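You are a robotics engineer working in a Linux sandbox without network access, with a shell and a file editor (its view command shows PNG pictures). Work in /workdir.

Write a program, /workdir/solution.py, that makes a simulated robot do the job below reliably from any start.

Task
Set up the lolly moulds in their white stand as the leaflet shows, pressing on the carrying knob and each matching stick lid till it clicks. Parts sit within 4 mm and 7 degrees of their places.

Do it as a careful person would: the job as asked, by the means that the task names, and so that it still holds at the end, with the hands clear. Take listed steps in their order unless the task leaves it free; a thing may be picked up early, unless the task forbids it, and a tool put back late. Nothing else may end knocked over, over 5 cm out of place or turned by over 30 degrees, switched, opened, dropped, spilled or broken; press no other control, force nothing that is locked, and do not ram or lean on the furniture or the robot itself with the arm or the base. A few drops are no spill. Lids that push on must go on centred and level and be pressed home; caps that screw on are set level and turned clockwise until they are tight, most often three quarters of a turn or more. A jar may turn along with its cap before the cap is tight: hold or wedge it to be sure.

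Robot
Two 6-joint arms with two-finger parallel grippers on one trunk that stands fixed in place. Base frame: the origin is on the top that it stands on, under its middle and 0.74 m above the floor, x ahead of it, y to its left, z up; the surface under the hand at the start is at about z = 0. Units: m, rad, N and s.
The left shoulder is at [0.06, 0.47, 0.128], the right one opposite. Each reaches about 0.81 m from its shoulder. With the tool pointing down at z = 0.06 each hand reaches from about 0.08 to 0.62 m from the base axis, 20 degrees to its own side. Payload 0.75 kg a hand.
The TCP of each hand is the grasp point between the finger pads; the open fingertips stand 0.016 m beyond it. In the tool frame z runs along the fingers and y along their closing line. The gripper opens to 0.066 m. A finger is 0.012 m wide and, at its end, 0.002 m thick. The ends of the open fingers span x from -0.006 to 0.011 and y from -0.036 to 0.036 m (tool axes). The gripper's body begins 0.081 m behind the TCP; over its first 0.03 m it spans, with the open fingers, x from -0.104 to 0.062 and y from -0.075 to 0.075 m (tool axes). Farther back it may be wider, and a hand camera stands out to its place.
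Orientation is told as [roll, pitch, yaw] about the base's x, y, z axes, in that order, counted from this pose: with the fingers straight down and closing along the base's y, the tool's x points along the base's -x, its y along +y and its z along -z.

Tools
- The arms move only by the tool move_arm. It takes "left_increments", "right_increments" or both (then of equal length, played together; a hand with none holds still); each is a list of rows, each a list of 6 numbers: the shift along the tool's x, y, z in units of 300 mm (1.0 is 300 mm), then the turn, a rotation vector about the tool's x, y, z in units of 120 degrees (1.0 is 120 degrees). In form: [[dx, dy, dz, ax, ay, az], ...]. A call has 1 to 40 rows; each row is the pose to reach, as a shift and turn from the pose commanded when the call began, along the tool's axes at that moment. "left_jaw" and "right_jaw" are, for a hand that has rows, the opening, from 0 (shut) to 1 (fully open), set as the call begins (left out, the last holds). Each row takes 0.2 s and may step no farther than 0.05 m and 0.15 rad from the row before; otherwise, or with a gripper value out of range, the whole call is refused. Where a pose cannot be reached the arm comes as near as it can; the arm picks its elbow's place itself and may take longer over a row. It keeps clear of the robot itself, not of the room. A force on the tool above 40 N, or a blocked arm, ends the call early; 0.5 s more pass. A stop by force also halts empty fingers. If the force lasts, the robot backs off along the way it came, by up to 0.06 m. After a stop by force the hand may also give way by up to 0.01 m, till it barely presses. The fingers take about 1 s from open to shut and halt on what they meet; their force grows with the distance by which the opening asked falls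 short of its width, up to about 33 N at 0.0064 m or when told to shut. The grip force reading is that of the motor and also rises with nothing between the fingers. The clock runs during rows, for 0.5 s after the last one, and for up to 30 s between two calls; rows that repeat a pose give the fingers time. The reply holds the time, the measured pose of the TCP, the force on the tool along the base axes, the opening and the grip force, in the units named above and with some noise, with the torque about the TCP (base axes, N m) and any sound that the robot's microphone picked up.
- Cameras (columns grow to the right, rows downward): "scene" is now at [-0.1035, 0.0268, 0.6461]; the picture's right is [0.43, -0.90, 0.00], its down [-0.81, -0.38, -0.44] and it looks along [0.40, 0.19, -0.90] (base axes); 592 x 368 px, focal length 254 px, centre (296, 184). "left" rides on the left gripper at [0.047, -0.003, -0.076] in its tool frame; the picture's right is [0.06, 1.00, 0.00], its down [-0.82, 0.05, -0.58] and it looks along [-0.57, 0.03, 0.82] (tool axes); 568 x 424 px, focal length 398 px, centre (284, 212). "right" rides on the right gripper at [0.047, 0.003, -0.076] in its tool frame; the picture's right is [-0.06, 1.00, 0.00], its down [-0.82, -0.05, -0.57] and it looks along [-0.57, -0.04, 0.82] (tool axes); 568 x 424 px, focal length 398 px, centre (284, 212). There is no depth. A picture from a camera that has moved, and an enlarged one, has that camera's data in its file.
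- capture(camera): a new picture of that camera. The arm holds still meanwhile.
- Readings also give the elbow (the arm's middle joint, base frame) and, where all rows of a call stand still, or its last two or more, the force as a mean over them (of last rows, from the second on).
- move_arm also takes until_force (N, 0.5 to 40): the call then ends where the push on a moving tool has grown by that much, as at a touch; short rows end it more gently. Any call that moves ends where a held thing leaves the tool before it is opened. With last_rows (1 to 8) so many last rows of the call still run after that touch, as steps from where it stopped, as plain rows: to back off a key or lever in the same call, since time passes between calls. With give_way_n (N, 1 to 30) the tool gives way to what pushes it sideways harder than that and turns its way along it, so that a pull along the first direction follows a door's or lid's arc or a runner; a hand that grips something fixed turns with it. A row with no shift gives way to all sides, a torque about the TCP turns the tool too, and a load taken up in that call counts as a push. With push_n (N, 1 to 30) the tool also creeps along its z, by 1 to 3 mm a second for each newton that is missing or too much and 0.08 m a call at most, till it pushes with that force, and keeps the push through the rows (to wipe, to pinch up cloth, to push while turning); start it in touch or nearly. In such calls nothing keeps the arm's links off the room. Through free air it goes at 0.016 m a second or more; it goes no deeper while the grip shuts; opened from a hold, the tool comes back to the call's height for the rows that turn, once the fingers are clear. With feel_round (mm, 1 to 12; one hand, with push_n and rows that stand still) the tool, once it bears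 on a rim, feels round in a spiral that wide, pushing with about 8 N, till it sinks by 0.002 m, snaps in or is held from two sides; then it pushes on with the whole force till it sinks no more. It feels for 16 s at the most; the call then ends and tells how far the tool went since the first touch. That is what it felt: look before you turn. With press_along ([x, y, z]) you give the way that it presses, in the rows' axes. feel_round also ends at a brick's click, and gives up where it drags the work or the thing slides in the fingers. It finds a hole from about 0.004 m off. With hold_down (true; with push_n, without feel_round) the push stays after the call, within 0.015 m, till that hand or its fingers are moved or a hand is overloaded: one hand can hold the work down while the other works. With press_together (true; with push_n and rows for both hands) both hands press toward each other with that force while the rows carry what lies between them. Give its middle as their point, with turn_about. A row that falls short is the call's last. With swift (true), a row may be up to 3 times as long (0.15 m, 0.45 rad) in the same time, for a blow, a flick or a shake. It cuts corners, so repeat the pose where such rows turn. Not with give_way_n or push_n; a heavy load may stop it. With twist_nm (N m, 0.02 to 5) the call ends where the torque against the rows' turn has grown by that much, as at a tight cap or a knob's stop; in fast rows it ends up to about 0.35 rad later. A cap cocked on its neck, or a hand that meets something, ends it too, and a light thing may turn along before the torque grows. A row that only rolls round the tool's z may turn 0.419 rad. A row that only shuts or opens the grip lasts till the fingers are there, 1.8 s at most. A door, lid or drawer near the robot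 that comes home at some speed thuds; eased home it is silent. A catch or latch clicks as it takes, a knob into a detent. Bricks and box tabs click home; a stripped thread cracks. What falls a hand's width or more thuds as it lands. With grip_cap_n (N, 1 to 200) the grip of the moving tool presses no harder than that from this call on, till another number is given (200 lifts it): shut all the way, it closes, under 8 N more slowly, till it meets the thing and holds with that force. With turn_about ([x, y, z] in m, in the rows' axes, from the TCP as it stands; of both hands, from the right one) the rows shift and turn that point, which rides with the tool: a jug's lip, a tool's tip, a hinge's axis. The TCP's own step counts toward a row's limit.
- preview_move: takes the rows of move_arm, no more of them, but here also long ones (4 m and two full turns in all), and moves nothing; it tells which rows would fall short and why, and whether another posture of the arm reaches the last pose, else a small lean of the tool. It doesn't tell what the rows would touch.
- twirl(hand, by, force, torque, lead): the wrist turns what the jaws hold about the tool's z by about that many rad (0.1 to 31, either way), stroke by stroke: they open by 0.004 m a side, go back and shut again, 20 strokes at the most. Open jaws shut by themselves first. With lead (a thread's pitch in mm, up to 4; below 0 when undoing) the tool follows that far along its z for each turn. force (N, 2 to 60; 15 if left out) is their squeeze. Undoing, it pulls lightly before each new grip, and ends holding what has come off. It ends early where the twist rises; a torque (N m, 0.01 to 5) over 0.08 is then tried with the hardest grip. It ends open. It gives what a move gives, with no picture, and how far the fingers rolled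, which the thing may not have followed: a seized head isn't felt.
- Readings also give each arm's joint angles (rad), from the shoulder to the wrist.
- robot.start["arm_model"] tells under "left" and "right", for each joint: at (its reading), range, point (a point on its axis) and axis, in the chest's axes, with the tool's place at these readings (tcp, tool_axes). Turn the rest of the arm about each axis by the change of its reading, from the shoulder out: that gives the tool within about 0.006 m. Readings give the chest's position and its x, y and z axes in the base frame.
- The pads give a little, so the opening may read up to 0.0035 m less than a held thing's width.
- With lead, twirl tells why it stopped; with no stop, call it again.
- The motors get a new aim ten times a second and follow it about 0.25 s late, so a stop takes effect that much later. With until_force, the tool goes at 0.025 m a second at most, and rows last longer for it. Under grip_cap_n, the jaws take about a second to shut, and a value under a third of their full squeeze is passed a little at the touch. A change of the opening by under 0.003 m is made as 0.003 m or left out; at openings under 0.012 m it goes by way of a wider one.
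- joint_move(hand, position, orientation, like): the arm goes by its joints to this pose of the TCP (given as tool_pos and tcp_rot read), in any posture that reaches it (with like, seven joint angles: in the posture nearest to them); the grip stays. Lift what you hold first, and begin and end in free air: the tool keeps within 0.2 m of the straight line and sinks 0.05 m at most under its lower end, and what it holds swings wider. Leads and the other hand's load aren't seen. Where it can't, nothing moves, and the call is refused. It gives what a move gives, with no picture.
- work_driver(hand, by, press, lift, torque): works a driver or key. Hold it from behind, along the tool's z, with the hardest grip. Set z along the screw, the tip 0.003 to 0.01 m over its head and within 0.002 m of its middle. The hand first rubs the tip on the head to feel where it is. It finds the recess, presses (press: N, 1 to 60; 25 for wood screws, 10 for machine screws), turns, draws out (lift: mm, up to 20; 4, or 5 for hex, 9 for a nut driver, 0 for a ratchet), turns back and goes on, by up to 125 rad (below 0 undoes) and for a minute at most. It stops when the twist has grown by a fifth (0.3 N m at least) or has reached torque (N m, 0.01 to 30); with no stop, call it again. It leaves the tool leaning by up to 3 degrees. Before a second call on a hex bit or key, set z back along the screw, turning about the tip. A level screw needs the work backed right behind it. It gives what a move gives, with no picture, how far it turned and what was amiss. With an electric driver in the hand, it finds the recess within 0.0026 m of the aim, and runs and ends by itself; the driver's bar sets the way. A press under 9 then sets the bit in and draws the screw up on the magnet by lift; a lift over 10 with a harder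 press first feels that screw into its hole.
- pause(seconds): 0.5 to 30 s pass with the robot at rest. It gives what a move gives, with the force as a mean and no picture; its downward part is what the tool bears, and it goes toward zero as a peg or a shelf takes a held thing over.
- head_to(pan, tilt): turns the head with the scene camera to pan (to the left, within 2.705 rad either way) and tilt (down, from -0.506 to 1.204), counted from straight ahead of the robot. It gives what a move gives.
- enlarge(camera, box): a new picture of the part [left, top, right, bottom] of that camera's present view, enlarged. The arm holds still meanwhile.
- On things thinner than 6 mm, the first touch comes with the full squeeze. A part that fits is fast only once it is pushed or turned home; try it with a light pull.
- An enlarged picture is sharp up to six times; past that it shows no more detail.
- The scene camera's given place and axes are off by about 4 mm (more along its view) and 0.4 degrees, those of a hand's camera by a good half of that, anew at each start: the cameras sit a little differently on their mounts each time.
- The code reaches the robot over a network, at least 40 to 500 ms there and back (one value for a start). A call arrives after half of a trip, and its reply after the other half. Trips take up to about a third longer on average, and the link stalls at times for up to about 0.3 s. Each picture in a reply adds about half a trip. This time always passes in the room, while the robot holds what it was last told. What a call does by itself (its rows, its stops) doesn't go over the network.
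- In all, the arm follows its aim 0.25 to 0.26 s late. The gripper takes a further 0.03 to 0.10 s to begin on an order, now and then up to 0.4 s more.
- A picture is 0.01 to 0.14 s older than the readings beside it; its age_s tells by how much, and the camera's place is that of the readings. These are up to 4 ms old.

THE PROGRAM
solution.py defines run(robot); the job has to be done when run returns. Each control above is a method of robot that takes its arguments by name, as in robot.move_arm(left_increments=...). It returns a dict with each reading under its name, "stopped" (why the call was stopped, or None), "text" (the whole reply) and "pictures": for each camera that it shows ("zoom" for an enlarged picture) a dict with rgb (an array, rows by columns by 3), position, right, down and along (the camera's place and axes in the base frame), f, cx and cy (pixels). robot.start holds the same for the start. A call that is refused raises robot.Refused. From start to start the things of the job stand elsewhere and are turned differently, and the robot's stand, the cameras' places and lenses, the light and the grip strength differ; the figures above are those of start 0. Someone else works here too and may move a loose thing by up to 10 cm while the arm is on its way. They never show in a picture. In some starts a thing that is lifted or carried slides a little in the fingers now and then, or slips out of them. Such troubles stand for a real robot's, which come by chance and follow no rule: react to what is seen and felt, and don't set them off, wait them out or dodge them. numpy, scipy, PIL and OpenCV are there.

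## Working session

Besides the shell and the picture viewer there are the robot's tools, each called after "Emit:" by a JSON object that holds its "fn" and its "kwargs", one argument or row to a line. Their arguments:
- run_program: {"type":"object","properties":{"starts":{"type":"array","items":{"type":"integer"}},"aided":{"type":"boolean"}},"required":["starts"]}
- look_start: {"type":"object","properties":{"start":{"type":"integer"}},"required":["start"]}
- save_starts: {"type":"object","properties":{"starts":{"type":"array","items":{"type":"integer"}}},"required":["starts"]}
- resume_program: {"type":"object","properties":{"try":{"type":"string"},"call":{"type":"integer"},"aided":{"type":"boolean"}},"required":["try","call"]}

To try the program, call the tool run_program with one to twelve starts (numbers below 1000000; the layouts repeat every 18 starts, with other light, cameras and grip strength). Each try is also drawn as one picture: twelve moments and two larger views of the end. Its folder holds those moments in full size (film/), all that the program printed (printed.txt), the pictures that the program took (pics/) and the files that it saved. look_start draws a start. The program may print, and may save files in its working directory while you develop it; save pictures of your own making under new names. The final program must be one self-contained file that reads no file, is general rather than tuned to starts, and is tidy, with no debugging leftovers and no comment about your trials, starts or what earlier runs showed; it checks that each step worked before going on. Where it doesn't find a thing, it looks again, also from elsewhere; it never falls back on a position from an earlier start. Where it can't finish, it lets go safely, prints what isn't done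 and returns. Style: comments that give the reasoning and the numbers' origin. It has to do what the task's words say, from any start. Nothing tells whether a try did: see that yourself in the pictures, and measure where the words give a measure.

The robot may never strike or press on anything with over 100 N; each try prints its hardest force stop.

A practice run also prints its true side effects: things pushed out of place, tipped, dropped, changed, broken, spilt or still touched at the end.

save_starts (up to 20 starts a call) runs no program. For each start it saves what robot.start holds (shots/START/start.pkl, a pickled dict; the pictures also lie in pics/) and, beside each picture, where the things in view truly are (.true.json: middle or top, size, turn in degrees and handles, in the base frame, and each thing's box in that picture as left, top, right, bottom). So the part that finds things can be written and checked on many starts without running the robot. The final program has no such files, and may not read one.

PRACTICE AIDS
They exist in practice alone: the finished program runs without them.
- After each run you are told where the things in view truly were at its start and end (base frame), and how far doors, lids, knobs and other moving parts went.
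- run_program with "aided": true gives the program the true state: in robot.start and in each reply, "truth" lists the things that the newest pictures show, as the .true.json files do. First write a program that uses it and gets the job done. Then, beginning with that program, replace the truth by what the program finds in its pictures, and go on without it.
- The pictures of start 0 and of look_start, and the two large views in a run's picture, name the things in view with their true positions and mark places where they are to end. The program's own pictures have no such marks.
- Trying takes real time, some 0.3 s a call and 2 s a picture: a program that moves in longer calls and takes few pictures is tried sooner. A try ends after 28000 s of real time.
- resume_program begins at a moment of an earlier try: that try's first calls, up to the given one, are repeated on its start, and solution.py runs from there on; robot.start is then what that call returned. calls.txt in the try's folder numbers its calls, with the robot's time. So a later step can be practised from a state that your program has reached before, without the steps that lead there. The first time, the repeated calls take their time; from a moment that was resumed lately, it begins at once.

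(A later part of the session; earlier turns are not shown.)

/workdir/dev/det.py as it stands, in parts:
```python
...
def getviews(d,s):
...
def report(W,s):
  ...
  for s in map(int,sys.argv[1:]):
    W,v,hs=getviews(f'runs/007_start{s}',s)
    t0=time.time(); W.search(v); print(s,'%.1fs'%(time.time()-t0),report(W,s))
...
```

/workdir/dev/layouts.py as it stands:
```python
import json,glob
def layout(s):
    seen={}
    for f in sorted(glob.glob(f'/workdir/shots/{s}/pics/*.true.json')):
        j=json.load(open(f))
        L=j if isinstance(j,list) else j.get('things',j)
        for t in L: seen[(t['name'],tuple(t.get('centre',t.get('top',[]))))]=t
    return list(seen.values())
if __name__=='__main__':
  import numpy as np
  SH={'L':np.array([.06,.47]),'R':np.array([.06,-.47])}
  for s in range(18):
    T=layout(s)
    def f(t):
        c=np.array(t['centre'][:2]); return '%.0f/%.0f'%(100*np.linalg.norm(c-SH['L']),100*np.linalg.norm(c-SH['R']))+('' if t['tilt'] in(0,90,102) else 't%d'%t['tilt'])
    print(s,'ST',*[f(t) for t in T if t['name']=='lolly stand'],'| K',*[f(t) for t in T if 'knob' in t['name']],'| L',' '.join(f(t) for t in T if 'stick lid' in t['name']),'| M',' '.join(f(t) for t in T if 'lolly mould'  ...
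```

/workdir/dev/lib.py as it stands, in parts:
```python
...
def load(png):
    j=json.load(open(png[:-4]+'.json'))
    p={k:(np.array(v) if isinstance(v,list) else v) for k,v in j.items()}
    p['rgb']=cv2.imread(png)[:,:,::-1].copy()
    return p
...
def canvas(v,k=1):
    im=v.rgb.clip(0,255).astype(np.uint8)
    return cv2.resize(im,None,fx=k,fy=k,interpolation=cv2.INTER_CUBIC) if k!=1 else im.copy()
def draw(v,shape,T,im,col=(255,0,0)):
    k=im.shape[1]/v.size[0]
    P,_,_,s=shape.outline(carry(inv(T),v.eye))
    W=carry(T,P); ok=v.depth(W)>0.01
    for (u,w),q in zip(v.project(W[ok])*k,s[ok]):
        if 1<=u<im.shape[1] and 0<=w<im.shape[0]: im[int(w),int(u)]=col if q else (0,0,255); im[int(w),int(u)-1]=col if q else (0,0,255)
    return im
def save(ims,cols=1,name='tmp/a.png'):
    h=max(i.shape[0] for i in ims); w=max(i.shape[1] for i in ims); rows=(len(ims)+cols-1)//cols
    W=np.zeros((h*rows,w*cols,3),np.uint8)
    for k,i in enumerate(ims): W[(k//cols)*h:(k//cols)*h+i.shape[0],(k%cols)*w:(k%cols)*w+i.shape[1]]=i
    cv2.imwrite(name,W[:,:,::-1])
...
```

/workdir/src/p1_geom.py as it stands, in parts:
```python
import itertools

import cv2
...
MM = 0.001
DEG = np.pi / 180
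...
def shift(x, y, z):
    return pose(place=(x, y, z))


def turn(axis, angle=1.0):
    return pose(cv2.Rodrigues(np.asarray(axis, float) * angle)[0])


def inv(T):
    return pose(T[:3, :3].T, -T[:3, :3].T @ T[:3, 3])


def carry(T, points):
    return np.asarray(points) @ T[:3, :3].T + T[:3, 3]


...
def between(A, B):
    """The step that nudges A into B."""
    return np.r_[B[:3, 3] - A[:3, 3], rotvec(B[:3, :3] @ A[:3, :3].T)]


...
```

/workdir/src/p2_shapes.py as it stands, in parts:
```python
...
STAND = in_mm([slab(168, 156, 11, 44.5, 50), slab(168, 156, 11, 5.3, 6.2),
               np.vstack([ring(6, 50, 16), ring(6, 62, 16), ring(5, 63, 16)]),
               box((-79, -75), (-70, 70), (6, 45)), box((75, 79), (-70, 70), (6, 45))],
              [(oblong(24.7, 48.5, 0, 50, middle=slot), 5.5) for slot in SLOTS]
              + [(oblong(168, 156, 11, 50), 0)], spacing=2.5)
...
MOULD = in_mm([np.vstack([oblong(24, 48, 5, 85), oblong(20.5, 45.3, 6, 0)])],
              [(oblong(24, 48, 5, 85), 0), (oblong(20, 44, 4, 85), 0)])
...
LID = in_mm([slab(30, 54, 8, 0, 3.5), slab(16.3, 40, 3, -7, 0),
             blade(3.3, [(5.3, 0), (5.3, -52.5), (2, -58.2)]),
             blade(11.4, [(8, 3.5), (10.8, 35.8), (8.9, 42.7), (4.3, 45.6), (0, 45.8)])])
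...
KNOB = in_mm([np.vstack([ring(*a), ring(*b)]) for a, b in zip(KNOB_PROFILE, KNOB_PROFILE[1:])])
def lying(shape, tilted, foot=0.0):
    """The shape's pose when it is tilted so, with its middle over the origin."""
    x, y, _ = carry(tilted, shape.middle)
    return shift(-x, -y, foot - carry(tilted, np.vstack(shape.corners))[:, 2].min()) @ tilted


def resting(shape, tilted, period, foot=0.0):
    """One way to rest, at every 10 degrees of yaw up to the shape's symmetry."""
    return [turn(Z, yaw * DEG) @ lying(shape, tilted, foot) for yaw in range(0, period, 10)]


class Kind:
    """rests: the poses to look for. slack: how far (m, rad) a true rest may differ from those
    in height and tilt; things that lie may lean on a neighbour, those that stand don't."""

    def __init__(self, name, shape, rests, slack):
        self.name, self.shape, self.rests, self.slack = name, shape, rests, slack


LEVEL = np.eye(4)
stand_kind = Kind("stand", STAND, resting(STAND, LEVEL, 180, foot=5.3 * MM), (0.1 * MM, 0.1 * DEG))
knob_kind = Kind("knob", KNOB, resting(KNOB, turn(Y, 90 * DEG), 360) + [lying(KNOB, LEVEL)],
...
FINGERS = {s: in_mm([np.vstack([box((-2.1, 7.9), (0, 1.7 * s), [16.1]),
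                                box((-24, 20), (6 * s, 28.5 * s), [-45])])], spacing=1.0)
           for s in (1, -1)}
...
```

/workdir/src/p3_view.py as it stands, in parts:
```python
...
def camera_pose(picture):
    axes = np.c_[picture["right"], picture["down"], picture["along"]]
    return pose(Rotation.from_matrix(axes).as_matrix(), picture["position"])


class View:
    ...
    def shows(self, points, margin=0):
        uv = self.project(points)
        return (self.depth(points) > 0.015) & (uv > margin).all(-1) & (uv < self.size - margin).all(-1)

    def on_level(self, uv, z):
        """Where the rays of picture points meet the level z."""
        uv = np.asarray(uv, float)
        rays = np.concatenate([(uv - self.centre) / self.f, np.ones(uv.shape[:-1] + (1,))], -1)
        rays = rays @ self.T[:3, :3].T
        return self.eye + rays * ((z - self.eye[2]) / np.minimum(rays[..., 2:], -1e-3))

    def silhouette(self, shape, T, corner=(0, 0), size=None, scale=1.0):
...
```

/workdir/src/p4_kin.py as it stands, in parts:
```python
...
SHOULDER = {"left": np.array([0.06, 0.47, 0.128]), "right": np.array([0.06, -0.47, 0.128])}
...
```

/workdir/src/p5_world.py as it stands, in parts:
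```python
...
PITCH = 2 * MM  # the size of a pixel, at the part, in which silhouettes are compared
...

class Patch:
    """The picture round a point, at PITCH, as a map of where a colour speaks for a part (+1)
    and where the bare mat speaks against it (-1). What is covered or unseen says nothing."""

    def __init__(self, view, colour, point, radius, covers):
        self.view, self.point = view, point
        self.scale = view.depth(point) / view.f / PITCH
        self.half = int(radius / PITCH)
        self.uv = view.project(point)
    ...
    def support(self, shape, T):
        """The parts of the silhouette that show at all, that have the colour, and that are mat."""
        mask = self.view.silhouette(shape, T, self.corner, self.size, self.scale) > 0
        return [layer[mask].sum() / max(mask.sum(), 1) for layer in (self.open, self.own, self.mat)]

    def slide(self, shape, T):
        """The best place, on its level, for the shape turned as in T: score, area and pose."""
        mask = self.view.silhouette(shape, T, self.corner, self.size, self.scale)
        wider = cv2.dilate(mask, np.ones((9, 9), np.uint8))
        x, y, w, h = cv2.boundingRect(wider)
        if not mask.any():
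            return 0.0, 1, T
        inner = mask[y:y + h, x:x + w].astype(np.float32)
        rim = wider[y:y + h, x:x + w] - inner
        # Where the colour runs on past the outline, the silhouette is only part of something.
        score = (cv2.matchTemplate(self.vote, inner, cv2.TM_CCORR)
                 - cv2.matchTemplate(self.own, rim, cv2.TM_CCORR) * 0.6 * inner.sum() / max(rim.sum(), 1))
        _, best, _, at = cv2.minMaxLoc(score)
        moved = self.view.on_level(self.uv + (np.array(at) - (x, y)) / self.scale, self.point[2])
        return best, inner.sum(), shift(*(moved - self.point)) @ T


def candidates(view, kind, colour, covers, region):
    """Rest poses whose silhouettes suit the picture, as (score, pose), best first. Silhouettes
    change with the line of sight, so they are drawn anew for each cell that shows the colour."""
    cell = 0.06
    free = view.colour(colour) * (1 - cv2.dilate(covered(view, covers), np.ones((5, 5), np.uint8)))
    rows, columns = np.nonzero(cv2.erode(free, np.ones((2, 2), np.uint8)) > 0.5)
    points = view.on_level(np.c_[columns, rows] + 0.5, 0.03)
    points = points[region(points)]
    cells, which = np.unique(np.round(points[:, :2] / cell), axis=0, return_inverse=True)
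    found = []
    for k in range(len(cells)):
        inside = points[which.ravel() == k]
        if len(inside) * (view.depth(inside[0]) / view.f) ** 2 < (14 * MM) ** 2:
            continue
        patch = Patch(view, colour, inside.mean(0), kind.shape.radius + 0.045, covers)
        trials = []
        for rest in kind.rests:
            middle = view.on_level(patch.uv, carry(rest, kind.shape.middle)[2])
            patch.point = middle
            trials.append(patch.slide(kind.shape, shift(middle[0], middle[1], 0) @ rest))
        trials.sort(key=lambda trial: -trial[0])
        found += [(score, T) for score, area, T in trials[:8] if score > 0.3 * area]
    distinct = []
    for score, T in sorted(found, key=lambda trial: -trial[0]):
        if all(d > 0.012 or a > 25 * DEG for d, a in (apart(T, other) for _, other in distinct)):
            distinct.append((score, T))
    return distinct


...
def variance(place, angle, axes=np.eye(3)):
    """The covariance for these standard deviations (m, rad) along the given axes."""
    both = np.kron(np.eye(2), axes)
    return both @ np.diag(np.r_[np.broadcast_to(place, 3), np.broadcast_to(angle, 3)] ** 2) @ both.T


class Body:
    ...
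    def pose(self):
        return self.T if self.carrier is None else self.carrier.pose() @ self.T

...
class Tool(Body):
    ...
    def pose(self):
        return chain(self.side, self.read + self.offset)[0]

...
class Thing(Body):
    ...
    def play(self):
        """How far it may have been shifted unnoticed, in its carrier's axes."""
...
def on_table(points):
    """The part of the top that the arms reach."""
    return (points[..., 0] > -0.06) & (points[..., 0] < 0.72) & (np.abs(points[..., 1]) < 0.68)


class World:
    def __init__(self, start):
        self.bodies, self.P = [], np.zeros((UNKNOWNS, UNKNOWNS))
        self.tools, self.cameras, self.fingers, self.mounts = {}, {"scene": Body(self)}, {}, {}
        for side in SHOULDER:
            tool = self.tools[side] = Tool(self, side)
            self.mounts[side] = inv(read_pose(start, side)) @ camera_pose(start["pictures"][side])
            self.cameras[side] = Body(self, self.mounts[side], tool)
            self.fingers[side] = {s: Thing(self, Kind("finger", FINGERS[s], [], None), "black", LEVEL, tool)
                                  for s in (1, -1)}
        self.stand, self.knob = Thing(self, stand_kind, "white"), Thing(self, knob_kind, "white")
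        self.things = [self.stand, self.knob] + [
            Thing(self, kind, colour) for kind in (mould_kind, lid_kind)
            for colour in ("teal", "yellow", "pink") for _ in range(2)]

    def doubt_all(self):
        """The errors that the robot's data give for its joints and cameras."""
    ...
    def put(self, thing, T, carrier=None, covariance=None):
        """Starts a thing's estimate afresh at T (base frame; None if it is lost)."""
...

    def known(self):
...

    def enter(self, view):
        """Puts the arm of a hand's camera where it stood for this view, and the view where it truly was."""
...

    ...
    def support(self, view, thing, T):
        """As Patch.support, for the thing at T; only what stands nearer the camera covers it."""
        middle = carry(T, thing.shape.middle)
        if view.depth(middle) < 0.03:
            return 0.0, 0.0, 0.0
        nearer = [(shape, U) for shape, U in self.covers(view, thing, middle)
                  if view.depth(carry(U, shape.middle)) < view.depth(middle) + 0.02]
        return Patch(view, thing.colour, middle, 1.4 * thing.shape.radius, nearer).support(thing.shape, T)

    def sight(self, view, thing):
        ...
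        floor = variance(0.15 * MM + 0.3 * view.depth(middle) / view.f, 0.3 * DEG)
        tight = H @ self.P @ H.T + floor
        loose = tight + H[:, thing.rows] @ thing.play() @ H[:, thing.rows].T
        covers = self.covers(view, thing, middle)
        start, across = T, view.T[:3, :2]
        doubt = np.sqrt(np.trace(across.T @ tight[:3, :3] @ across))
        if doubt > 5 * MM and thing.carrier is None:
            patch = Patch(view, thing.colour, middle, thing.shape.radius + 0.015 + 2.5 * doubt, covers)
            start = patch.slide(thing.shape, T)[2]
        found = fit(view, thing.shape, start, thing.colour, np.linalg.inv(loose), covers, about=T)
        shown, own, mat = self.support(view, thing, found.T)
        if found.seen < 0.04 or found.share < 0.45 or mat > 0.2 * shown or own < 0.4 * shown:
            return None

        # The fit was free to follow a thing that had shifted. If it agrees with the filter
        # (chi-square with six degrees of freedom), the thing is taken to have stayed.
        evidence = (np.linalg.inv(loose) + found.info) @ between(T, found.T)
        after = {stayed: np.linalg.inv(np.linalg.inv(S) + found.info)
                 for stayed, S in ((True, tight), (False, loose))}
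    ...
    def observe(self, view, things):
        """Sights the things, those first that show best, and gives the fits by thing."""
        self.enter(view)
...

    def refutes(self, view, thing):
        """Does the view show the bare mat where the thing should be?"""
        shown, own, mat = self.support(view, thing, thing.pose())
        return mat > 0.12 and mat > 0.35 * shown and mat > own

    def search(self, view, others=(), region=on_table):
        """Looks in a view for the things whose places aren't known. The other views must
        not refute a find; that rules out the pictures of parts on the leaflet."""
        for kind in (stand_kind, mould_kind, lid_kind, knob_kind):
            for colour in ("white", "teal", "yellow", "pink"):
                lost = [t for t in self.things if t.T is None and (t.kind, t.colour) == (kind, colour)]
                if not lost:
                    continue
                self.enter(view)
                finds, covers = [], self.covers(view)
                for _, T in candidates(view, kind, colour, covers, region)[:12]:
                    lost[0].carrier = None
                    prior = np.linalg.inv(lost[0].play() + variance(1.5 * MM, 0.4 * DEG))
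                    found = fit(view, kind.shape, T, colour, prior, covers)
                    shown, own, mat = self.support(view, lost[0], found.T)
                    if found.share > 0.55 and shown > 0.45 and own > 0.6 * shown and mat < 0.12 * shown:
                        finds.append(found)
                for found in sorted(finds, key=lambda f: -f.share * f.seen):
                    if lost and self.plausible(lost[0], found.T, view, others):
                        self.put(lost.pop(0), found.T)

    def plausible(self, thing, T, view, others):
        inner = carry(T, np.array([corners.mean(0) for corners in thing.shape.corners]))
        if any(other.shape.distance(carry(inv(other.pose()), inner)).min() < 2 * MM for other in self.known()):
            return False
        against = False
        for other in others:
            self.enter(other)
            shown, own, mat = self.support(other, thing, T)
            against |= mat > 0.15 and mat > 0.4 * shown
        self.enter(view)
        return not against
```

View /workdir/tmp/a.png

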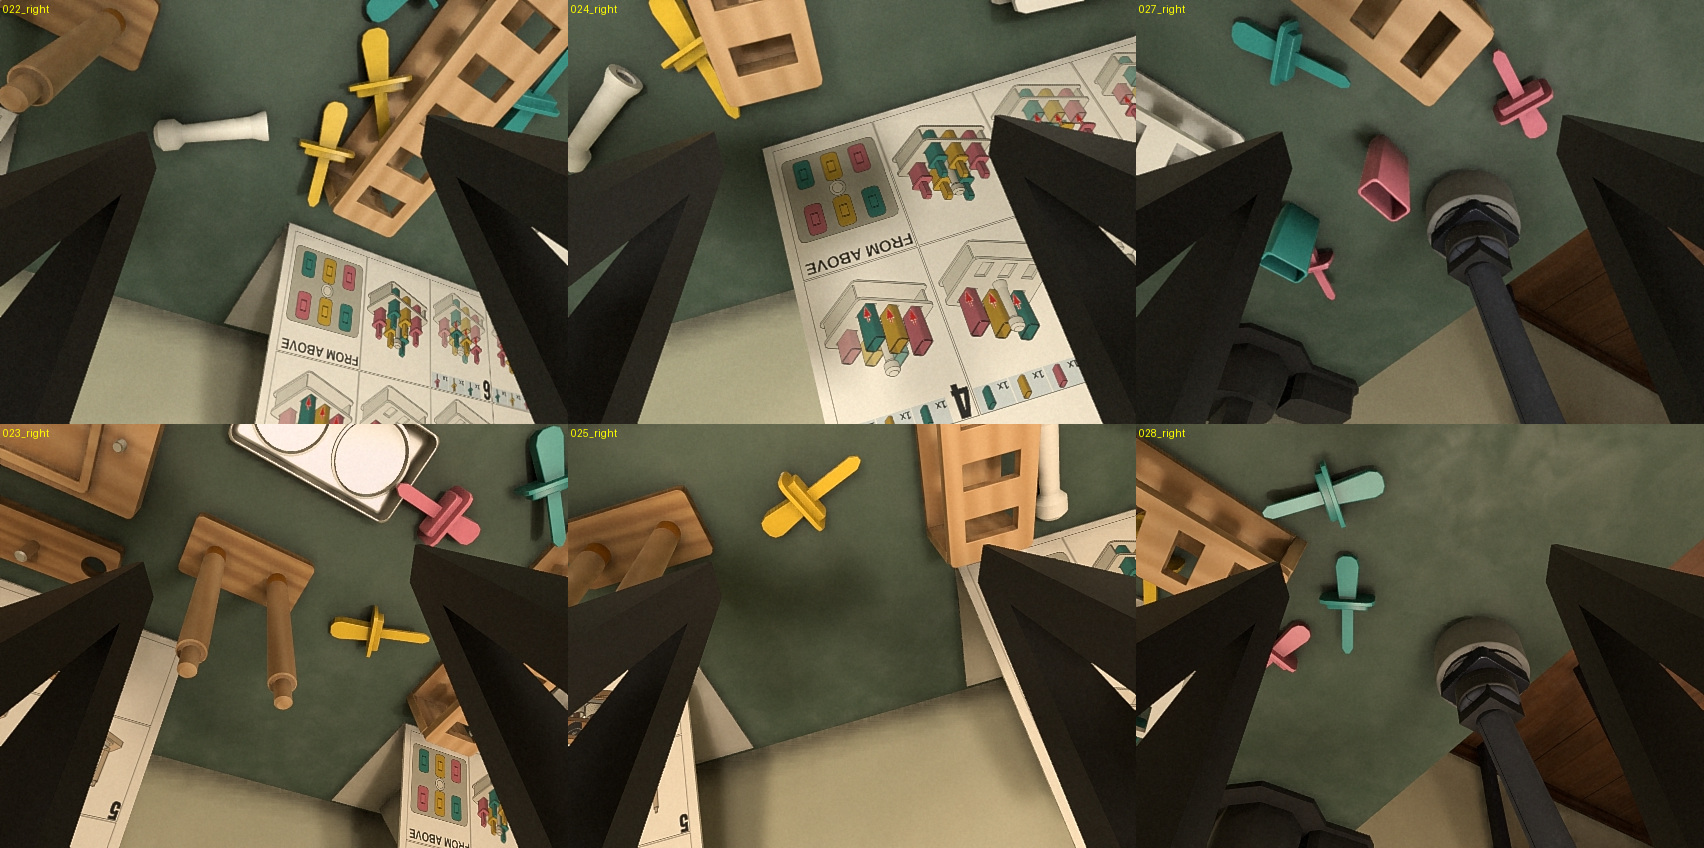

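```bash
cd /workdir && python3 - <<'E'
s=open('src/p5_world.py').read()
s=s.replace('''        """The parts of the silhouette that show at all, that have the colour, and that are mat."""
        mask = self.view.silhouette(shape, T, self.corner, self.size, self.scale) > 0
        return [layer[mask].sum() / max(mask.sum(), 1) for layer in (self.open, self.own, self.mat)]
''','''        """The parts of the silhouette that show at all, that have the colour, and that are mat,
        and the part of its surroundings that has the colour too."""
        mask = self.view.silhouette(shape, T, self.corner, self.size, self.scale)
        rim = cv2.dilate(mask, np.ones((11, 11), np.uint8)) > cv2.dilate(mask, np.ones((5, 5), np.uint8))
        return Support(*(layer[where].sum() / max(where.sum(), 1) for layer, where in (
            (self.open, mask > 0), (self.own, mask > 0), (self.mat, mask > 0), (self.own, rim))))
''')
s=s.replace('''class Patch:''','''Support = collections.namedtuple("Support", "shown own mat around")


class Patch:''')
s=s.replace('''def candidates(view, kind, colour, covers, region):''','''def candidates(view, shape, rests, colour, covers):''')
s=s.replace("points = points[region(points)]","points = points[on_table(points)]")
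s=s.replace('''        patch = Patch(view, colour, inside.mean(0), kind.shape.radius + 0.045, covers)
        trials = []
        for rest in kind.rests:
            middle = view.on_level(patch.uv, carry(rest, kind.shape.middle)[2])
            patch.point = middle
            trials.append(patch.slide(kind.shape, shift(middle[0], middle[1], 0) @ rest))
''','''        patch = Patch(view, colour, inside.mean(0), shape.radius + 0.045, covers)
        if patch.mat.mean() < 0.1 or patch.own.sum() < 0.2 * (shape.radius / PITCH) ** 2:
            continue  # a wall or a leaflet, or too little of the colour
        trials = []
        for rest in rests:
            patch.point = view.on_level(patch.uv, carry(rest, shape.middle)[2])
            trials.append(patch.slide(shape, shift(*patch.point[:2], 0) @ rest))
''')
s=s.replace("            return 0.0, 0.0, 0.0\n","            return Support(0, 0, 0, 0)\n")
s=s.replace("shown, own, mat = self.support(view, thing, found.T)","shown, own, mat, _ = self.support(view, thing, found.T)")
s=s.replace("shown, own, mat = self.support(view, thing, thing.pose())","shown, own, mat, _ = self.support(view, thing, thing.pose())")
s=s.replace("shown, own, mat = self.support(other, thing, T)","shown, own, mat, _ = self.support(other, thing, T)")
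a=s.index("    def search(self"); b=s.index("    def plausible(")
s=s[:a]+'''    def search(self, view, others=(), rare=False):
        """Looks in a view for the things whose places aren't known. The other views must
        not refute a find; that rules out the pictures of parts on the leaflet."""
        self.enter(view)
        for (kind, colour), alike in itertools.groupby(self.things, lambda t: (t.kind, t.colour)):
            lost = [thing for thing in alike if thing.T is None]
            if not lost:
                continue
            finds, covers = [], self.covers(view)
            prior = np.linalg.inv(lost[0].play() + variance(1.5 * MM, 0.4 * DEG))
            rests = kind.rests + (kind.rare_rests if rare else [])
            for _, T in candidates(view, kind.shape, rests, colour, covers)[:10]:
                found = fit(view, kind.shape, T, colour, prior, covers)
                shown, own, mat, around = self.support(view, lost[0], found.T)
                if (found.share > 0.55 and shown > 0.45 and own > 0.6 * shown and mat < 0.12 * shown
                        and around < 0.3):
                    finds.append(found)
            for found in sorted(finds, key=lambda f: -f.share * f.seen):
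                if lost and self.plausible(lost[0], found.T, view, others):
                    self.put(lost.pop(0), found.T)

'''+s[b:]
s+='''
    def calibrate(self, views):
        """The filter is linearised where it stands, at first some degrees off, so the survey
        is gone through twice."""
        for _ in range(2):
            self.doubt_all()
            for view in views:
                if view.name in self.tools:
                    self.observe(view, self.fingers[view.name].values())
                self.observe(view, self.known())
'''
open('src/p5_world.py','w').write(s)
s=open('src/p1_geom.py').read()
s=s.replace("import itertools\n","import collections\nimport itertools\n")
open('src/p1_geom.py','w').write(s)
s=open('src/p2_shapes.py').read()
s=s.replace('''    """rests: the poses to look for. slack: how far (m, rad) a true rest may differ from those
    in height and tilt; things that lie may lean on a neighbour, those that stand don't."""

    def __init__(self, name, shape, rests, slack):
        self.name, self.shape, self.rests, self.slack = name, shape, rests, slack
''','''    """rests: the poses to look for; rare_rests: those after a fall. slack: how far (m, rad) a
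    true rest may differ in height and tilt; things that lie may lean on a neighbour."""

    def __init__(self, name, shape, slack=None, rests=(), rare_rests=()):
        self.name, self.shape, self.slack = name, shape, slack
        self.rests, self.rare_rests = list(rests), list(rare_rests)
''')
a=s.index("stand_kind ="); b=s.index("\n\n# ----",a)
s=s[:a]+'''stand_kind = Kind("stand", STAND, (0.1 * MM, 0.1 * DEG), resting(STAND, LEVEL, 180, foot=5.3 * MM))
knob_kind = Kind("knob", KNOB, (1.0 * MM, 1.5 * DEG), resting(KNOB, turn(Y, 90 * DEG), 360),
                 [lying(KNOB, LEVEL)])
mould_kind = Kind("mould", MOULD, (0.3 * MM, 0.5 * DEG), resting(MOULD, LEVEL, 180),
                  resting(MOULD, turn(Y, 91 * DEG), 360) + resting(MOULD, turn(X, 91 * DEG), 360))
# A lid lies on its plate and handle with the stick in the air, or stands in the drying holder.
lid_kind = Kind("lid", LID, (2.0 * MM, 6 * DEG),
                resting(LID, turn(Y, 102 * DEG), 360) + resting(LID, LEVEL, 180, foot=12 * MM))
'''+s[b:]
open('src/p2_shapes.py','w').write(s)
s=open('src/p5_world.py').read()
s=s.replace('Kind("finger", FINGERS[s], [], None)','Kind("finger", FINGERS[s])')
open('src/p5_world.py','w').write(s)
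E
cat > dev/cal.py <<'E'
import sys; sys.path[:0]=['dev']
from det import *
for s in map(int,sys.argv[1:]):
    W,v,hs=getviews(f'runs/007_start{s}',s)
    t0=time.time(); W.search(v); t1=time.time(); W.calibrate([v]+hs); t2=time.time()
    for h in hs: W.search(h,[v]+hs)
    print(s,'%.1f %.1f %.1fs'%(t1-t0,t2-t1,time.time()-t2),report(W,s))
    print('   ',*[W.tools[k].offset/DEG for k in W.tools],[len(W.observe(h,W.known())) for h in [v]+hs])
    ims=[]
    for h in hs:
        W.enter(h); im=canvas(h)
        for sh,T in W.covers(h): draw(h,sh,T,im)
        ims.append(im)
    save(ims,3); pickle.dump([(h.name,h.T) for h in [v]+hs],open(f'tmp/cams{s}.pkl','wb'))
E
(python3 dev/cal.py 0 1 2 3 4 > tmp/o1 2>&1 &  python3 dev/cal.py 5 6 7 8 > tmp/o2 2>&1; wait); cat tmp/o1 tmp/o2
```

```text
0 8.5 1.3 0.0s 2.2 824.2(white knob 0,0) 4.6 5.0 6.5 5.6 6.0 7.7 3.2 3.4 2.3 6.1 6.1(pink lid 10,12) 1.8
    [-0.92  0.2  -0.64  2.66  0.23  0.23] [-0.41 -0.81  0.6   1.84 -0.46  4.89] [14, 5, 2, 3, 3, 1, 3]
1 10.9 1.6 0.0s 2.0 7.6 7.2 3.3 4.2 4.5 2.3 2.2 6.5 9.1(teal lid 0,5) 7.2 8.0 7.3 7.4(pink lid 1,19)
    [-0.78 -0.15  0.07 -0.46  0.11  2.85] [-0.75 -0.06  0.87  2.3   0.25 -1.03] [14, 2, 1, 7, 4, 3, 6]
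2 10.8 1.7 0.0s 0.4 3.9 5.9 7.0 8.9 5.0 3.8 4.2 4.3 4.6 6.5 5.3(yellow lid 6,6) 5.0 6.7
    [-2.22  0.13 -0.66  3.54 -0.37 -2.66] [-1.58 -0.76  0.55  3.26  2.01  0.51] [14, 6, 4, 5, 3, 2, 3]
3 8.9 1.8 0.0s 8.2 7.3 3.6 3.5 3.4 2.3 1.4 4.2 3.9(teal lid 1,8) 5.5 7.8 6.1 5.1 7.1
    [-0.29  0.85 -1.62  0.85  1.95  2.88] [-1.18 -0.24 -0.34  0.63  1.65  2.13] [14, 4, 2, 5, 4, 2, 6]
4 7.7 1.6 0.0s 1.7 6.1 5.2 4.5 5.8 4.6 5.5 8.0 5.2 3.8 4.4 3.8 8.3 6.0
    [ 1.03 -0.09 -0.44 -1.87  0.85 -0.96] [ 0.88 -0.79  0.91 -2.56 -2.44 -0.83] [14, 6, 4, 2, 3, 4, 1]
5 9.0 1.8 0.0s 1.7 1.4 2.6 1.7 0.9 2.9 5.0 1.6 1.3 2.2 1.3 2.0 2.2 1.7
    [-0.59 -0.36 -0.19  0.94  0.35  2.46] [ 0.38 -0.71  0.1   0.16  0.19 -3.56] [14, 5, 2, 2, 7, 3, 3]
6 9.6 1.4 0.0s 2.9 4.2 4.0 3.9 2.9 5.6 3.4 6.9 5.9 6.7 6.0 6.5 3.7 4.4
    [-1.23  1.48 -1.84  3.95  0.91 -2.2 ] [-1.2  -0.61  0.43  1.36  2.33  0.72] [14, 5, 1, 5, 4, 1, 5]
7 8.2 1.6 0.0s 4.1 5.0 5.0 2.9 4.4 2.2 6.8 3.4 5.9 4.6 3.0 5.7(yellow lid 7,5) 4.9 4.9
    [-0.33  0.79 -1.21 -0.    2.25 -1.01] [-0.39 -0.49  0.6   1.7   1.91  3.05] [14, 6, 4, 4, 3, 3, 3]
8 9.4 1.6 0.3s 8.3 184.7(white knob 0,0) 9.6 8.8 8.4 8.4 9.4 8.9 8.6 7.9 8.5(yellow lid 39,39) 8.3(yellow lid 41,41) 10.8(pink lid 3,11) 9.6
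    [ 0.99  0.07  0.08 -2.25  2.15 -2.59] [-0.02 -2.27  2.39  3.81 -1.12  2.34] [14, 3, 4, 5, 5, 2, 6]
```

```bash
cd /workdir && python3 dev/cal.py 8 >/dev/null; cat > tmp/t.py <<'E'
import sys; sys.path[:0]=['dev']
from det import *
s=8
W,v,hs=getviews(f'runs/007_start{s}',s)
W.search(v); W.calibrate([v]+hs)
L=layout(s)
for t in W.known():
    e=min((t.middle()-np.array(x['centre']) for x in L),key=np.linalg.norm)*1000
    print(t,t.middle()*1000,e,np.sqrt(np.diag(W.P)[t.rows])*[1000,1000,1000,57,57,57])
for h in hs:
    W.enter(h)
    for t in W.known():
        if h.shows(t.middle()):
            f=fit(h,t.shape,t.pose(),t.colour,np.linalg.inv(variance(2*MM,2*DEG)),W.covers(h,t,t.middle())); print(h.name,t,'%.0f %.2f'%(f.seen*1000,f.share),np.array(W.support(h,t,f.T)),between(t.pose(),f.T)*[1000,1000,1000,57,57,57])
E
python3 tmp/t.py
```

```text
white stand [311.83 148.42  33.02] [-8.17 -1.58  1.02] [0.82 0.76 0.1  0.09 0.09 0.2 ]
white knob [ 469.99 -108.26   23.59] [87.99 68.74  2.59] [1.26 1.08 0.88 0.75 2.   0.52]
teal mould [135.89 132.24  39.97] [-9.11 -0.76 -3.03] [0.83 0.69 0.27 0.21 0.22 0.35]
teal mould [317.5  304.29  40.98] [-8.5  -0.71 -2.02] [0.89 0.81 0.28 0.21 0.22 0.36]
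yellow mould [182.62 220.69  42.11] [-8.38 -0.31 -0.89] [0.98 0.87 0.3  0.3  0.33 0.55]
yellow mould [373.79 365.11  41.46] [-8.21  0.11 -1.54] [0.97 0.92 0.29 0.24 0.25 0.4 ]
pink mould [149.88 364.48  41.34] [-9.12  1.48 -1.66] [1.03 0.99 0.3  0.33 0.3  0.47]
pink mould [106.68  -3.32  40.79] [-8.32 -2.32 -2.21] [0.93 0.67 0.27 0.22 0.23 0.35]
teal lid [229.62 -33.95  13.13] [-7.38 -1.95 -3.87] [0.87 0.79 0.64 0.77 0.4  0.28]
teal lid [ 203.57 -196.5    15.73] [-7.43 -2.5  -1.27] [1.09 0.74 1.01 1.07 0.65 0.39]
pink lid [ 82.96 183.79  13.13] [-10.04  -0.21  -3.87] [0.91 0.71 0.85 0.97 0.79 0.43]
pink lid [  54.49 -131.92   13.54] [-8.51 -2.92 -3.46] [1.04 0.65 0.74 0.66 0.39 0.28]
left white stand 1022 0.94 [0.68 0.56 0.02 0.  ] [-0.59  1.32  0.62  0.51  0.48 -0.07]
left white knob 0 0.00 [0. 0. 0. 0.] [0. 0. 0. 0. 0. 0.]
left teal mould 458 0.97 [1.   0.97 0.02 0.  ] [ 0.17 -0.68 -2.68  0.09  0.03 -0.09]
left yellow mould 314 0.79 [0.92 0.72 0.02 0.  ] [-0.08 -0.2   0.39  0.09  0.66 -0.61]
left teal mould 164 1.00 [0.5  0.48 0.02 0.  ] [-0.07  0.24  0.12  0.34  0.09 -0.48]
left teal mould 410 0.86 [1.   0.9  0.05 0.  ] [-1.09 -0.95 -3.49 -0.03 -0.18 -0.25]
left pink mould 442 0.93 [1.   0.84 0.   0.  ] [-1.65 -1.4  -2.52  0.12  0.41 -0.01]
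left teal lid 70 0.77 [0.43 0.4  0.01 0.  ] [ 0.67  0.2   0.71  0.01 -0.12  0.46]
left teal lid 0 0.00 [0. 0. 0. 0.] [0. 0. 0. 0. 0. 0.]
left pink lid 318 0.84 [1.   0.95 0.   0.  ] [-0.04  0.    0.45  0.34  2.23 -0.66]
left pink lid 308 0.90 [1.  0.9 0.  0. ] [ 0.23 -0.1  -0.47  0.62 -0.3  -0.19]
right white knob 228 0.60 [1.   0.97 0.01 0.28] [-1.28 -1.23  0.27 -1.1   0.03  0.62]
right teal lid 150 0.63 [0.81 0.63 0.02 0.  ] [-0.74 -0.63  0.11  1.6  -0.26 -0.56]
right white knob 200 0.60 [1.   0.81 0.08 0.19] [ 0.4   0.12  0.9  -0.75  0.33 -1.45]
right teal mould 321 1.00 [0.95 0.92 0.02 0.  ] [ 0.22  0.46 -0.17 -0.3  -0.31 -0.33]
right yellow mould 0 0.00 [0. 0. 0. 0.] [0. 0. 0. 0. 0. 0.]
right pink mould 0 0.00 [0. 0. 0. 0.] [0. 0. 0. 0. 0. 0.]
right pink mould 466 0.98 [1.   0.9  0.01 0.  ] [-1.    1.1  -1.8   0.35  0.17 -1.5 ]
right teal lid 310 0.90 [1.   0.98 0.01 0.  ] [ 0.09  0.43  0.08 -0.98 -0.24  0.05]
right pink lid 160 0.86 [0.48 0.42 0.   0.  ] [ 0.48  0.27  0.39  0.62 -1.94  0.75]
right pink lid 320 0.99 [1.   0.96 0.   0.  ] [ 0.15 -0.24  0.87 -0.17  0.34  0.01]
```

View /workdir/tmp/a.png

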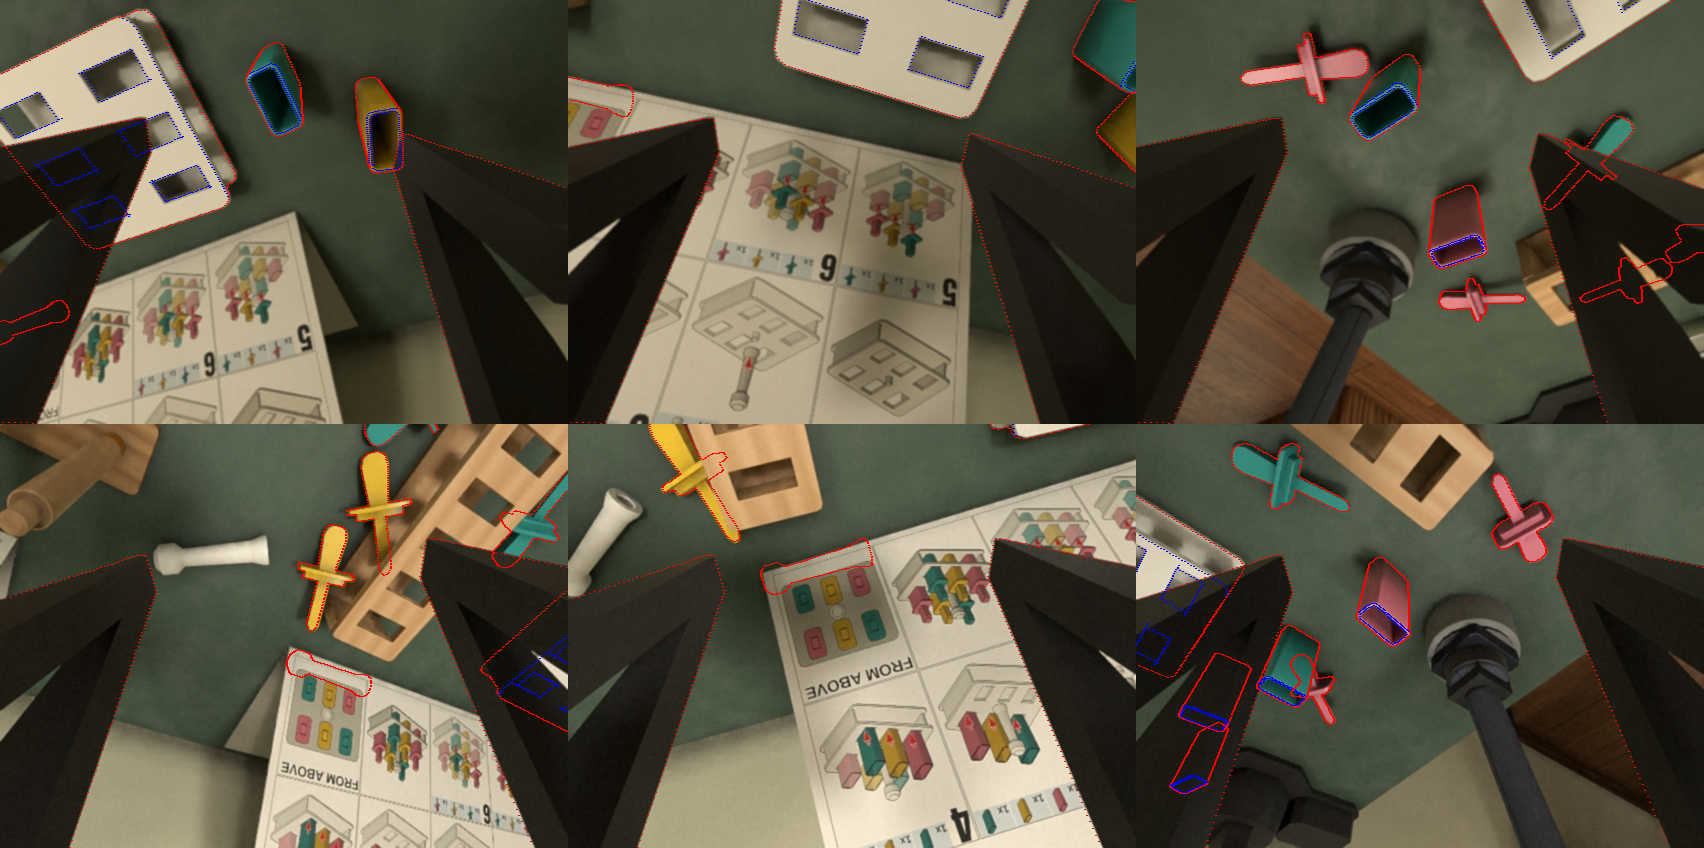

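```bash
cd /workdir && sed -i 's/prior = np.linalg.inv(lost\[0\].play() + variance(1.5 \* MM, 0.4 \* DEG))/prior = np.linalg.inv(lost[0].play())/' src/p5_world.py && cat > tmp/t.py <<'E'
import sys; sys.path[:0]=['dev']
from det import *
for s in (8,0):
    W,v,hs=getviews(f'runs/007_start{s}',s)
    print([x['centre'] for x in layout(s) if 'knob' in x['name']])
    for sc,T in candidates(v,KNOB,knob_kind.rests,'white',[])[:14]:
        f=fit(v,KNOB,T,'white',np.linalg.inv(W.knob.play()))
        print('%.0f'%sc,carry(f.T,KNOB.middle),'%.0f %.0f %.2f'%(np.arctan2(f.T[1,2],f.T[0,2])/DEG,f.seen*1000,f.share),np.array(W.support(v,W.knob,f.T)))
E
python3 tmp/t.py
```

```text
[[0.411, -0.283, 0.014]]
417 [ 0.47 -0.1   0.01] -85 240 0.69 [1.   0.95 0.03 0.28]
416 [0.41 0.13 0.01] 90 160 0.46 [1.   0.91 0.09 0.25]
416 [ 0.47 -0.1   0.01] 89 236 0.69 [1.   0.94 0.03 0.3 ]
404 [0.41 0.13 0.01] -90 176 0.51 [1.   0.89 0.1  0.24]
393 [ 0.58 -0.44  0.02] -8 166 0.43 [1.   0.87 0.06 0.13]
393 [ 0.52 -0.15  0.01] 170 216 0.55 [1.   0.97 0.02 0.24]
388 [0.41 0.18 0.01] -89 176 0.50 [1.   0.86 0.12 0.25]
385 [ 0.56 -0.67  0.01] 61 92 0.26 [1.   0.99 0.   0.82]
383 [ 0.56 -0.67  0.01] 69 110 0.30 [1.   0.99 0.   0.82]
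382 [ 0.55 -0.66  0.01] -131 69 0.20 [1.   0.99 0.   0.78]
382 [ 0.52 -0.15  0.01] -9 168 0.45 [1.   0.96 0.02 0.24]
381 [ 0.57 -0.67  0.01] 80 116 0.31 [1.   0.99 0.   0.82]
380 [0.36 0.16 0.01] -91 134 0.38 [1.   0.98 0.   0.46]
378 [ 0.47 -0.07  0.01] -84 183 0.53 [1.   0.94 0.03 0.39]
[[0.453, 0.098, 0.014]]
407 [ 0.58 -0.71  0.02] -39 214 0.59 [1.   0.95 0.   0.26]
402 [0.44 0.22 0.01] 99 184 0.53 [1.   0.94 0.05 0.3 ]
399 [ 0.57 -0.71  0.01] 140 164 0.45 [1.   0.93 0.   0.22]
398 [ 0.64 -0.3   0.01] -179 141 0.36 [1.   0.96 0.   0.28]
392 [ 0.64 -0.29  0.02] 2 159 0.40 [1.   0.96 0.   0.25]
391 [0.44 0.28 0.01] -81 182 0.52 [1.   0.88 0.07 0.28]
386 [0.54 0.38 0.01] -92 194 0.53 [1.   0.9  0.07 0.41]
385 [0.54 0.12 0.01] 89 208 0.60 [1.   0.96 0.   0.38]
384 [0.54 0.38 0.01] 86 237 0.63 [1.   0.93 0.05 0.4 ]
384 [0.44 0.22 0.01] -80 182 0.53 [1.   0.9  0.11 0.28]
381 [0.54 0.12 0.01] -89 190 0.56 [1.   0.95 0.   0.38]
377 [0.44 0.27 0.01] 103 160 0.46 [1.   0.86 0.06 0.33]
373 [0.54 0.13 0.01] 88 188 0.53 [1.   0.98 0.   0.44]
371 [0.26 0.19 0.01] -80 182 0.52 [1.   0.97 0.03 0.45]
```

```bash
cd /workdir && python3 - <<'E'
s=open('src/p5_world.py').read()
s=s.replace('''        wider = cv2.dilate(mask, np.ones((9, 9), np.uint8))
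        x, y, w, h = cv2.boundingRect(wider)
        if not mask.any():
            return 0.0, 1, T
        inner = mask[y:y + h, x:x + w].astype(np.float32)
        rim = wider[y:y + h, x:x + w] - inner
''','''        if not mask.any():
            return 0.0, T
        rim = surroundings(mask)
        x, y, w, h = cv2.boundingRect(rim | mask)
        inner, rim = (layer[y:y + h, x:x + w] / np.float32(max(layer.sum(), 1)) for layer in (mask, rim))
''')
s=s.replace('''        score = (cv2.matchTemplate(self.vote, inner, cv2.TM_CCORR)
                 - cv2.matchTemplate(self.own, rim, cv2.TM_CCORR) * 0.6 * inner.sum() / max(rim.sum(), 1))
''','''        score = cv2.matchTemplate(self.vote, inner, cv2.TM_CCORR) - cv2.matchTemplate(self.own, rim, cv2.TM_CCORR)
''')
s=s.replace("return best, inner.sum(), shift(","return best, shift(")
s=s.replace("score, area and pose","score and pose")
s=s.replace("        rim = cv2.dilate(mask, np.ones((11, 11), np.uint8)) > cv2.dilate(mask, np.ones((5, 5), np.uint8))\n","")
s=s.replace("(self.mat, mask > 0), (self.own, rim))))","(self.mat, mask > 0), (self.own, surroundings(mask) > 0))))")
s=s.replace("found += [(score, T) for score, area, T in trials[:8] if score > 0.3 * area]","found += [(score, T) for score, T in trials[:8] if score > 0.25]")
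s=s.replace("patch.slide(thing.shape, T)[2]","patch.slide(thing.shape, T)[1]")
s=s.replace('''Support = collections''','''def surroundings(mask):
    """The band from 2 to 12 mm outside a silhouette."""
    return cv2.dilate(mask, np.ones((13, 13), np.uint8)) - cv2.dilate(mask, np.ones((3, 3), np.uint8))


Support = collections''')
s=s.replace("and around < 0.3):","and around < (0.18 if kind is knob_kind else 0.4)):")
open('src/p5_world.py','w').write(s)
E
(python3 dev/cal.py 0 1 2 3 4 > tmp/o1 2>&1 &  python3 dev/cal.py 5 6 7 8 > tmp/o2 2>&1; wait); cat tmp/o1 tmp/o2
```

```text
0 8.4 1.5 0.0s 2.3 2.1 3.3 3.3 5.2 4.3 4.3 5.7 3.2 3.6 0.7 4.9 1.1 3.9
    [-0.97  0.32 -0.38  2.62  0.02  0.21] [-0.37 -0.86  0.75  2.03 -0.55  4.88] [14, 6, 3, 3, 3, 2, 3]
1 9.7 1.5 0.0s 1.9 5.5 1.0 4.6 2.7 2.8 2.3 1.1 4.4 6.1(teal lid 0,4) 5.2 6.5 4.9 3.9(pink lid 1,23)
    [-1.12 -0.56 -0.03 -0.12  0.31  2.75] [-0.81 -0.04  0.05  2.27  1.07 -0.93] [14, 2, 1, 7, 4, 3, 6]
2 10.3 1.6 0.0s 0.4 4.4 5.2 7.1 4.6 8.4 3.1 4.1 3.9 4.4 6.5 4.9(yellow lid 6,6) 4.8 6.6
    [-2.21  0.17 -0.83  3.55 -0.23 -2.64] [-1.57 -0.81  0.52  3.25  2.06  0.53] [14, 6, 4, 5, 3, 2, 3]
3 9.0 1.5 0.0s 2.9 5.0 3.6 3.1 2.4 1.4 2.9 5.1 4.2 3.9 3.4 4.6 6.7 4.8
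    [-0.78  0.53 -1.15  1.16  2.01  2.48] [-0.15 -0.45  0.48  0.24  0.85  3.38] [14, 4, 2, 6, 4, 2, 7]
4 7.4 1.5 0.0s 2.5 4.6 4.7 4.0 4.5 5.2 5.3 5.8 5.5 4.4 5.0 3.5 8.1 5.5
    [ 0.82  0.59 -0.91 -1.7   1.   -0.9 ] [ 0.54 -0.61  0.81 -2.18 -2.22 -0.69] [14, 6, 4, 2, 3, 4, 1]
5 8.7 1.6 0.0s 0.9 1.7 2.7 2.6 2.3 3.7 4.3 2.8 2.2(teal lid 1,4) 2.2 1.8 2.7 1.4 3.2
    [-0.72  0.51 -0.73  1.22  0.62  2.45] [ 0.   -0.44  0.16  0.45 -0.13 -3.94] [14, 5, 2, 2, 7, 3, 3]
6 9.3 1.5 0.0s 2.5 3.4 2.4 3.2 1.2 4.9 2.6 6.2 5.4 6.3 5.7 6.6 3.3 4.8
    [-1.28  1.49 -2.    3.97  1.12 -2.21] [-1.14 -0.52  0.22  1.49  2.46  0.87] [14, 5, 1, 5, 4, 1, 5]
7 8.6 1.5 0.0s 4.1 5.6 3.6 2.1 3.4 1.6 4.7 3.1 6.1 4.8 3.4 5.7(yellow lid 7,5) 5.3 4.9
    [-0.36  0.89 -1.31 -0.03  2.27 -0.97] [-0.64 -0.35  0.35  1.97  2.14  3.04] [14, 6, 4, 4, 3, 3, 3]
8 9.5 1.2 0.4s 5.9 5.0 6.8 7.2 6.4 7.5 8.4 5.8 5.1 4.2 5.8(yellow lid 39,39) 5.3(yellow lid 41,41) 5.6 6.9(pink lid 1,7)
    [ 1.2   0.17 -0.32 -2.02  2.53 -2.71] [ 0.21 -2.29  2.42  3.43 -1.75  2.57] [14, 3, 3, 5, 5, 2, 6]
```

```bash
cd /workdir && cat > tmp/t.py <<'E'
import sys; sys.path[:0]=['dev']
from det import *
s=4
W,v,hs=getviews(f'runs/007_start{s}',s)
W.search(v)
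L=layout(s)
def err(t): return min((t.middle()-np.array(x['centre']) for x in L),key=np.linalg.norm)*1000
e0=[err(t) for t in W.known()]
W.calibrate([v]+hs)
for t,e in zip(W.known(),e0): print(t,t.middle()*1000,e,err(t))
print('scene',between(v.T if 0 else camera_pose(load(sorted(glob.glob(f'runs/007_start{s}/pics/*_zoom.png'))[0])),W.cameras['scene'].T)*[1000,1000,1000,57,57,57])
for k in SHOULDER: print(between(W.mounts[k],W.cameras[k].T)*[1000,1000,1000,57,57,57])
for h in [v]+hs:
    W.enter(h)
    for t in W.known():
        if h.shows(t.middle()):
            f=fit(h,t.shape,t.pose(),t.colour,np.linalg.inv(variance(2*MM,2*DEG)),W.covers(h,t,t.middle()))
            if f.seen>0.1: print(h.name,t,'%.0f %.2f'%(f.seen*1000,f.share),h.T[:3,:3].T@between(t.pose(),f.T)[:3]*1000)
E
python3 tmp/t.py
```

```text
white stand [355.47 170.32  34.27] [ 1.94 -1.5   2.23] [2.47 0.32 2.27]
white knob [ 474.14 -196.68   12.9 ] [ 2.85 -4.17 -0.3 ] [ 4.14 -1.68 -1.1 ]
teal mould [266.81 377.74  42.4 ] [ 3.73  1.17 -0.54] [ 3.81  2.74 -0.6 ]
teal mould [231.35 272.13  42.42] [ 2.62  0.68 -0.53] [ 3.35  2.13 -0.58]
yellow mould [417.07 315.98  42.62] [ 5.94  0.85 -0.53] [ 4.07  1.98 -0.38]
yellow mould [408.97 455.2   42.21] [ 5.13  2.02 -0.55] [ 3.97  3.2  -0.79]
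pink mould [230.96 480.5   42.4 ] [ 4.09  1.72 -0.53] [ 3.96  3.5  -0.6 ]
pink mould [581.35 462.03  42.37] [ 7.89  1.21 -0.54] [ 5.35  2.03 -0.63]
teal lid [495.11  65.54  14.96] [ 4.4  -2.46 -0.91] [ 5.11 -0.46 -2.04]
teal lid [480.07 178.1   15.31] [ 4.38 -2.29 -1.11] [ 4.07  0.1  -1.69]
yellow lid [156.03 -31.46  13.92] [ 2.29 -3.16 -2.82] [ 3.03 -2.46 -3.08]
yellow lid [229.34 123.43  15.89] [ 2.13 -0.6  -1.42] [ 3.34  0.43 -1.11]
pink lid [ 217.49 -138.07   11.92] [ 1.23 -3.38 -0.95] [ 5.49 -3.07 -5.08]
pink lid [ 575.7  -145.35   14.55] [ 4.2  -3.89 -0.35] [ 4.7  -1.35 -2.45]
scene [ 6.75  0.11  3.5  -0.02  0.5   0.22]
[ 0.91 -0.07 -0.11  0.16 -0.35 -0.03]
[ 0.7   1.49 -3.07 -0.02  0.29  0.01]
scene white stand 1842 1.00 [ 0.67  0.3  -2.84]
scene white knob 364 0.98 [0.26 0.16 0.81]
scene teal mould 473 0.99 [-0.42  0.25  1.23]
scene teal mould 423 0.96 [-0.21  0.24  0.9 ]
scene yellow mould 468 0.98 [-0.36 -0.89  0.87]
scene yellow mould 470 0.98 [-1.01 -0.29  1.36]
scene pink mould 476 1.00 [-0.39  0.16  0.8 ]
scene pink mould 418 0.88 [-0.08 -0.02  1.1 ]
scene teal lid 321 0.97 [-0.15  0.11  0.71]
scene teal lid 280 0.95 [0.19 0.44 0.46]
scene yellow lid 314 0.86 [ 0.01 -0.3   1.02]
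scene yellow lid 344 0.94 [-0.31  0.43  0.87]
scene pink lid 320 0.85 [-0.18  0.46  0.12]
scene pink lid 256 1.00 [ 0.01 -0.7   0.11]
left white stand 1235 0.85 [ 0.93 -0.17 -0.6 ]
left yellow mould 440 0.99 [-0.3   0.22  1.7 ]
left yellow mould 460 0.97 [ 0.06 -0.26  0.52]
left teal lid 348 0.95 [ 0.05 -0.11 -0.72]
left teal lid 290 0.97 [-0.07  0.31  0.19]
left yellow lid 123 0.59 [-0.02 -0.82 -0.34]
left pink lid 119 0.91 [-0.2  -0.07 -0.32]
left white stand 720 0.97 [-0.47 -0.01  0.31]
left yellow mould 146 0.92 [ 0.69 -0.15  0.21]
left teal lid 328 0.96 [-0.02 -0.09  0.25]
left teal lid 344 0.96 [ 0.15 -0.08  0.29]
left yellow lid 316 0.97 [-0.08  0.04 -0.37]
left yellow lid 218 0.97 [ 0.02  0.48 -1.02]
right white knob 387 0.98 [-0.02  0.16  0.99]
right pink lid 152 0.94 [ 4.93 -0.18 -1.47]
right pink lid 297 0.99 [0.32 0.33 1.9 ]
right white knob 320 0.91 [ 0.39  0.26 -0.97]
right teal lid 280 0.85 [0.05 0.13 0.17]
right teal lid 212 0.90 [ 0.   -0.04 -0.11]
right pink lid 290 1.00 [-0.36 -0.09  0.18]
right yellow lid 135 0.36 [-2.45 -1.7   0.2 ]
right pink lid 272 0.98 [-0.01  0.03 -0.13]
```

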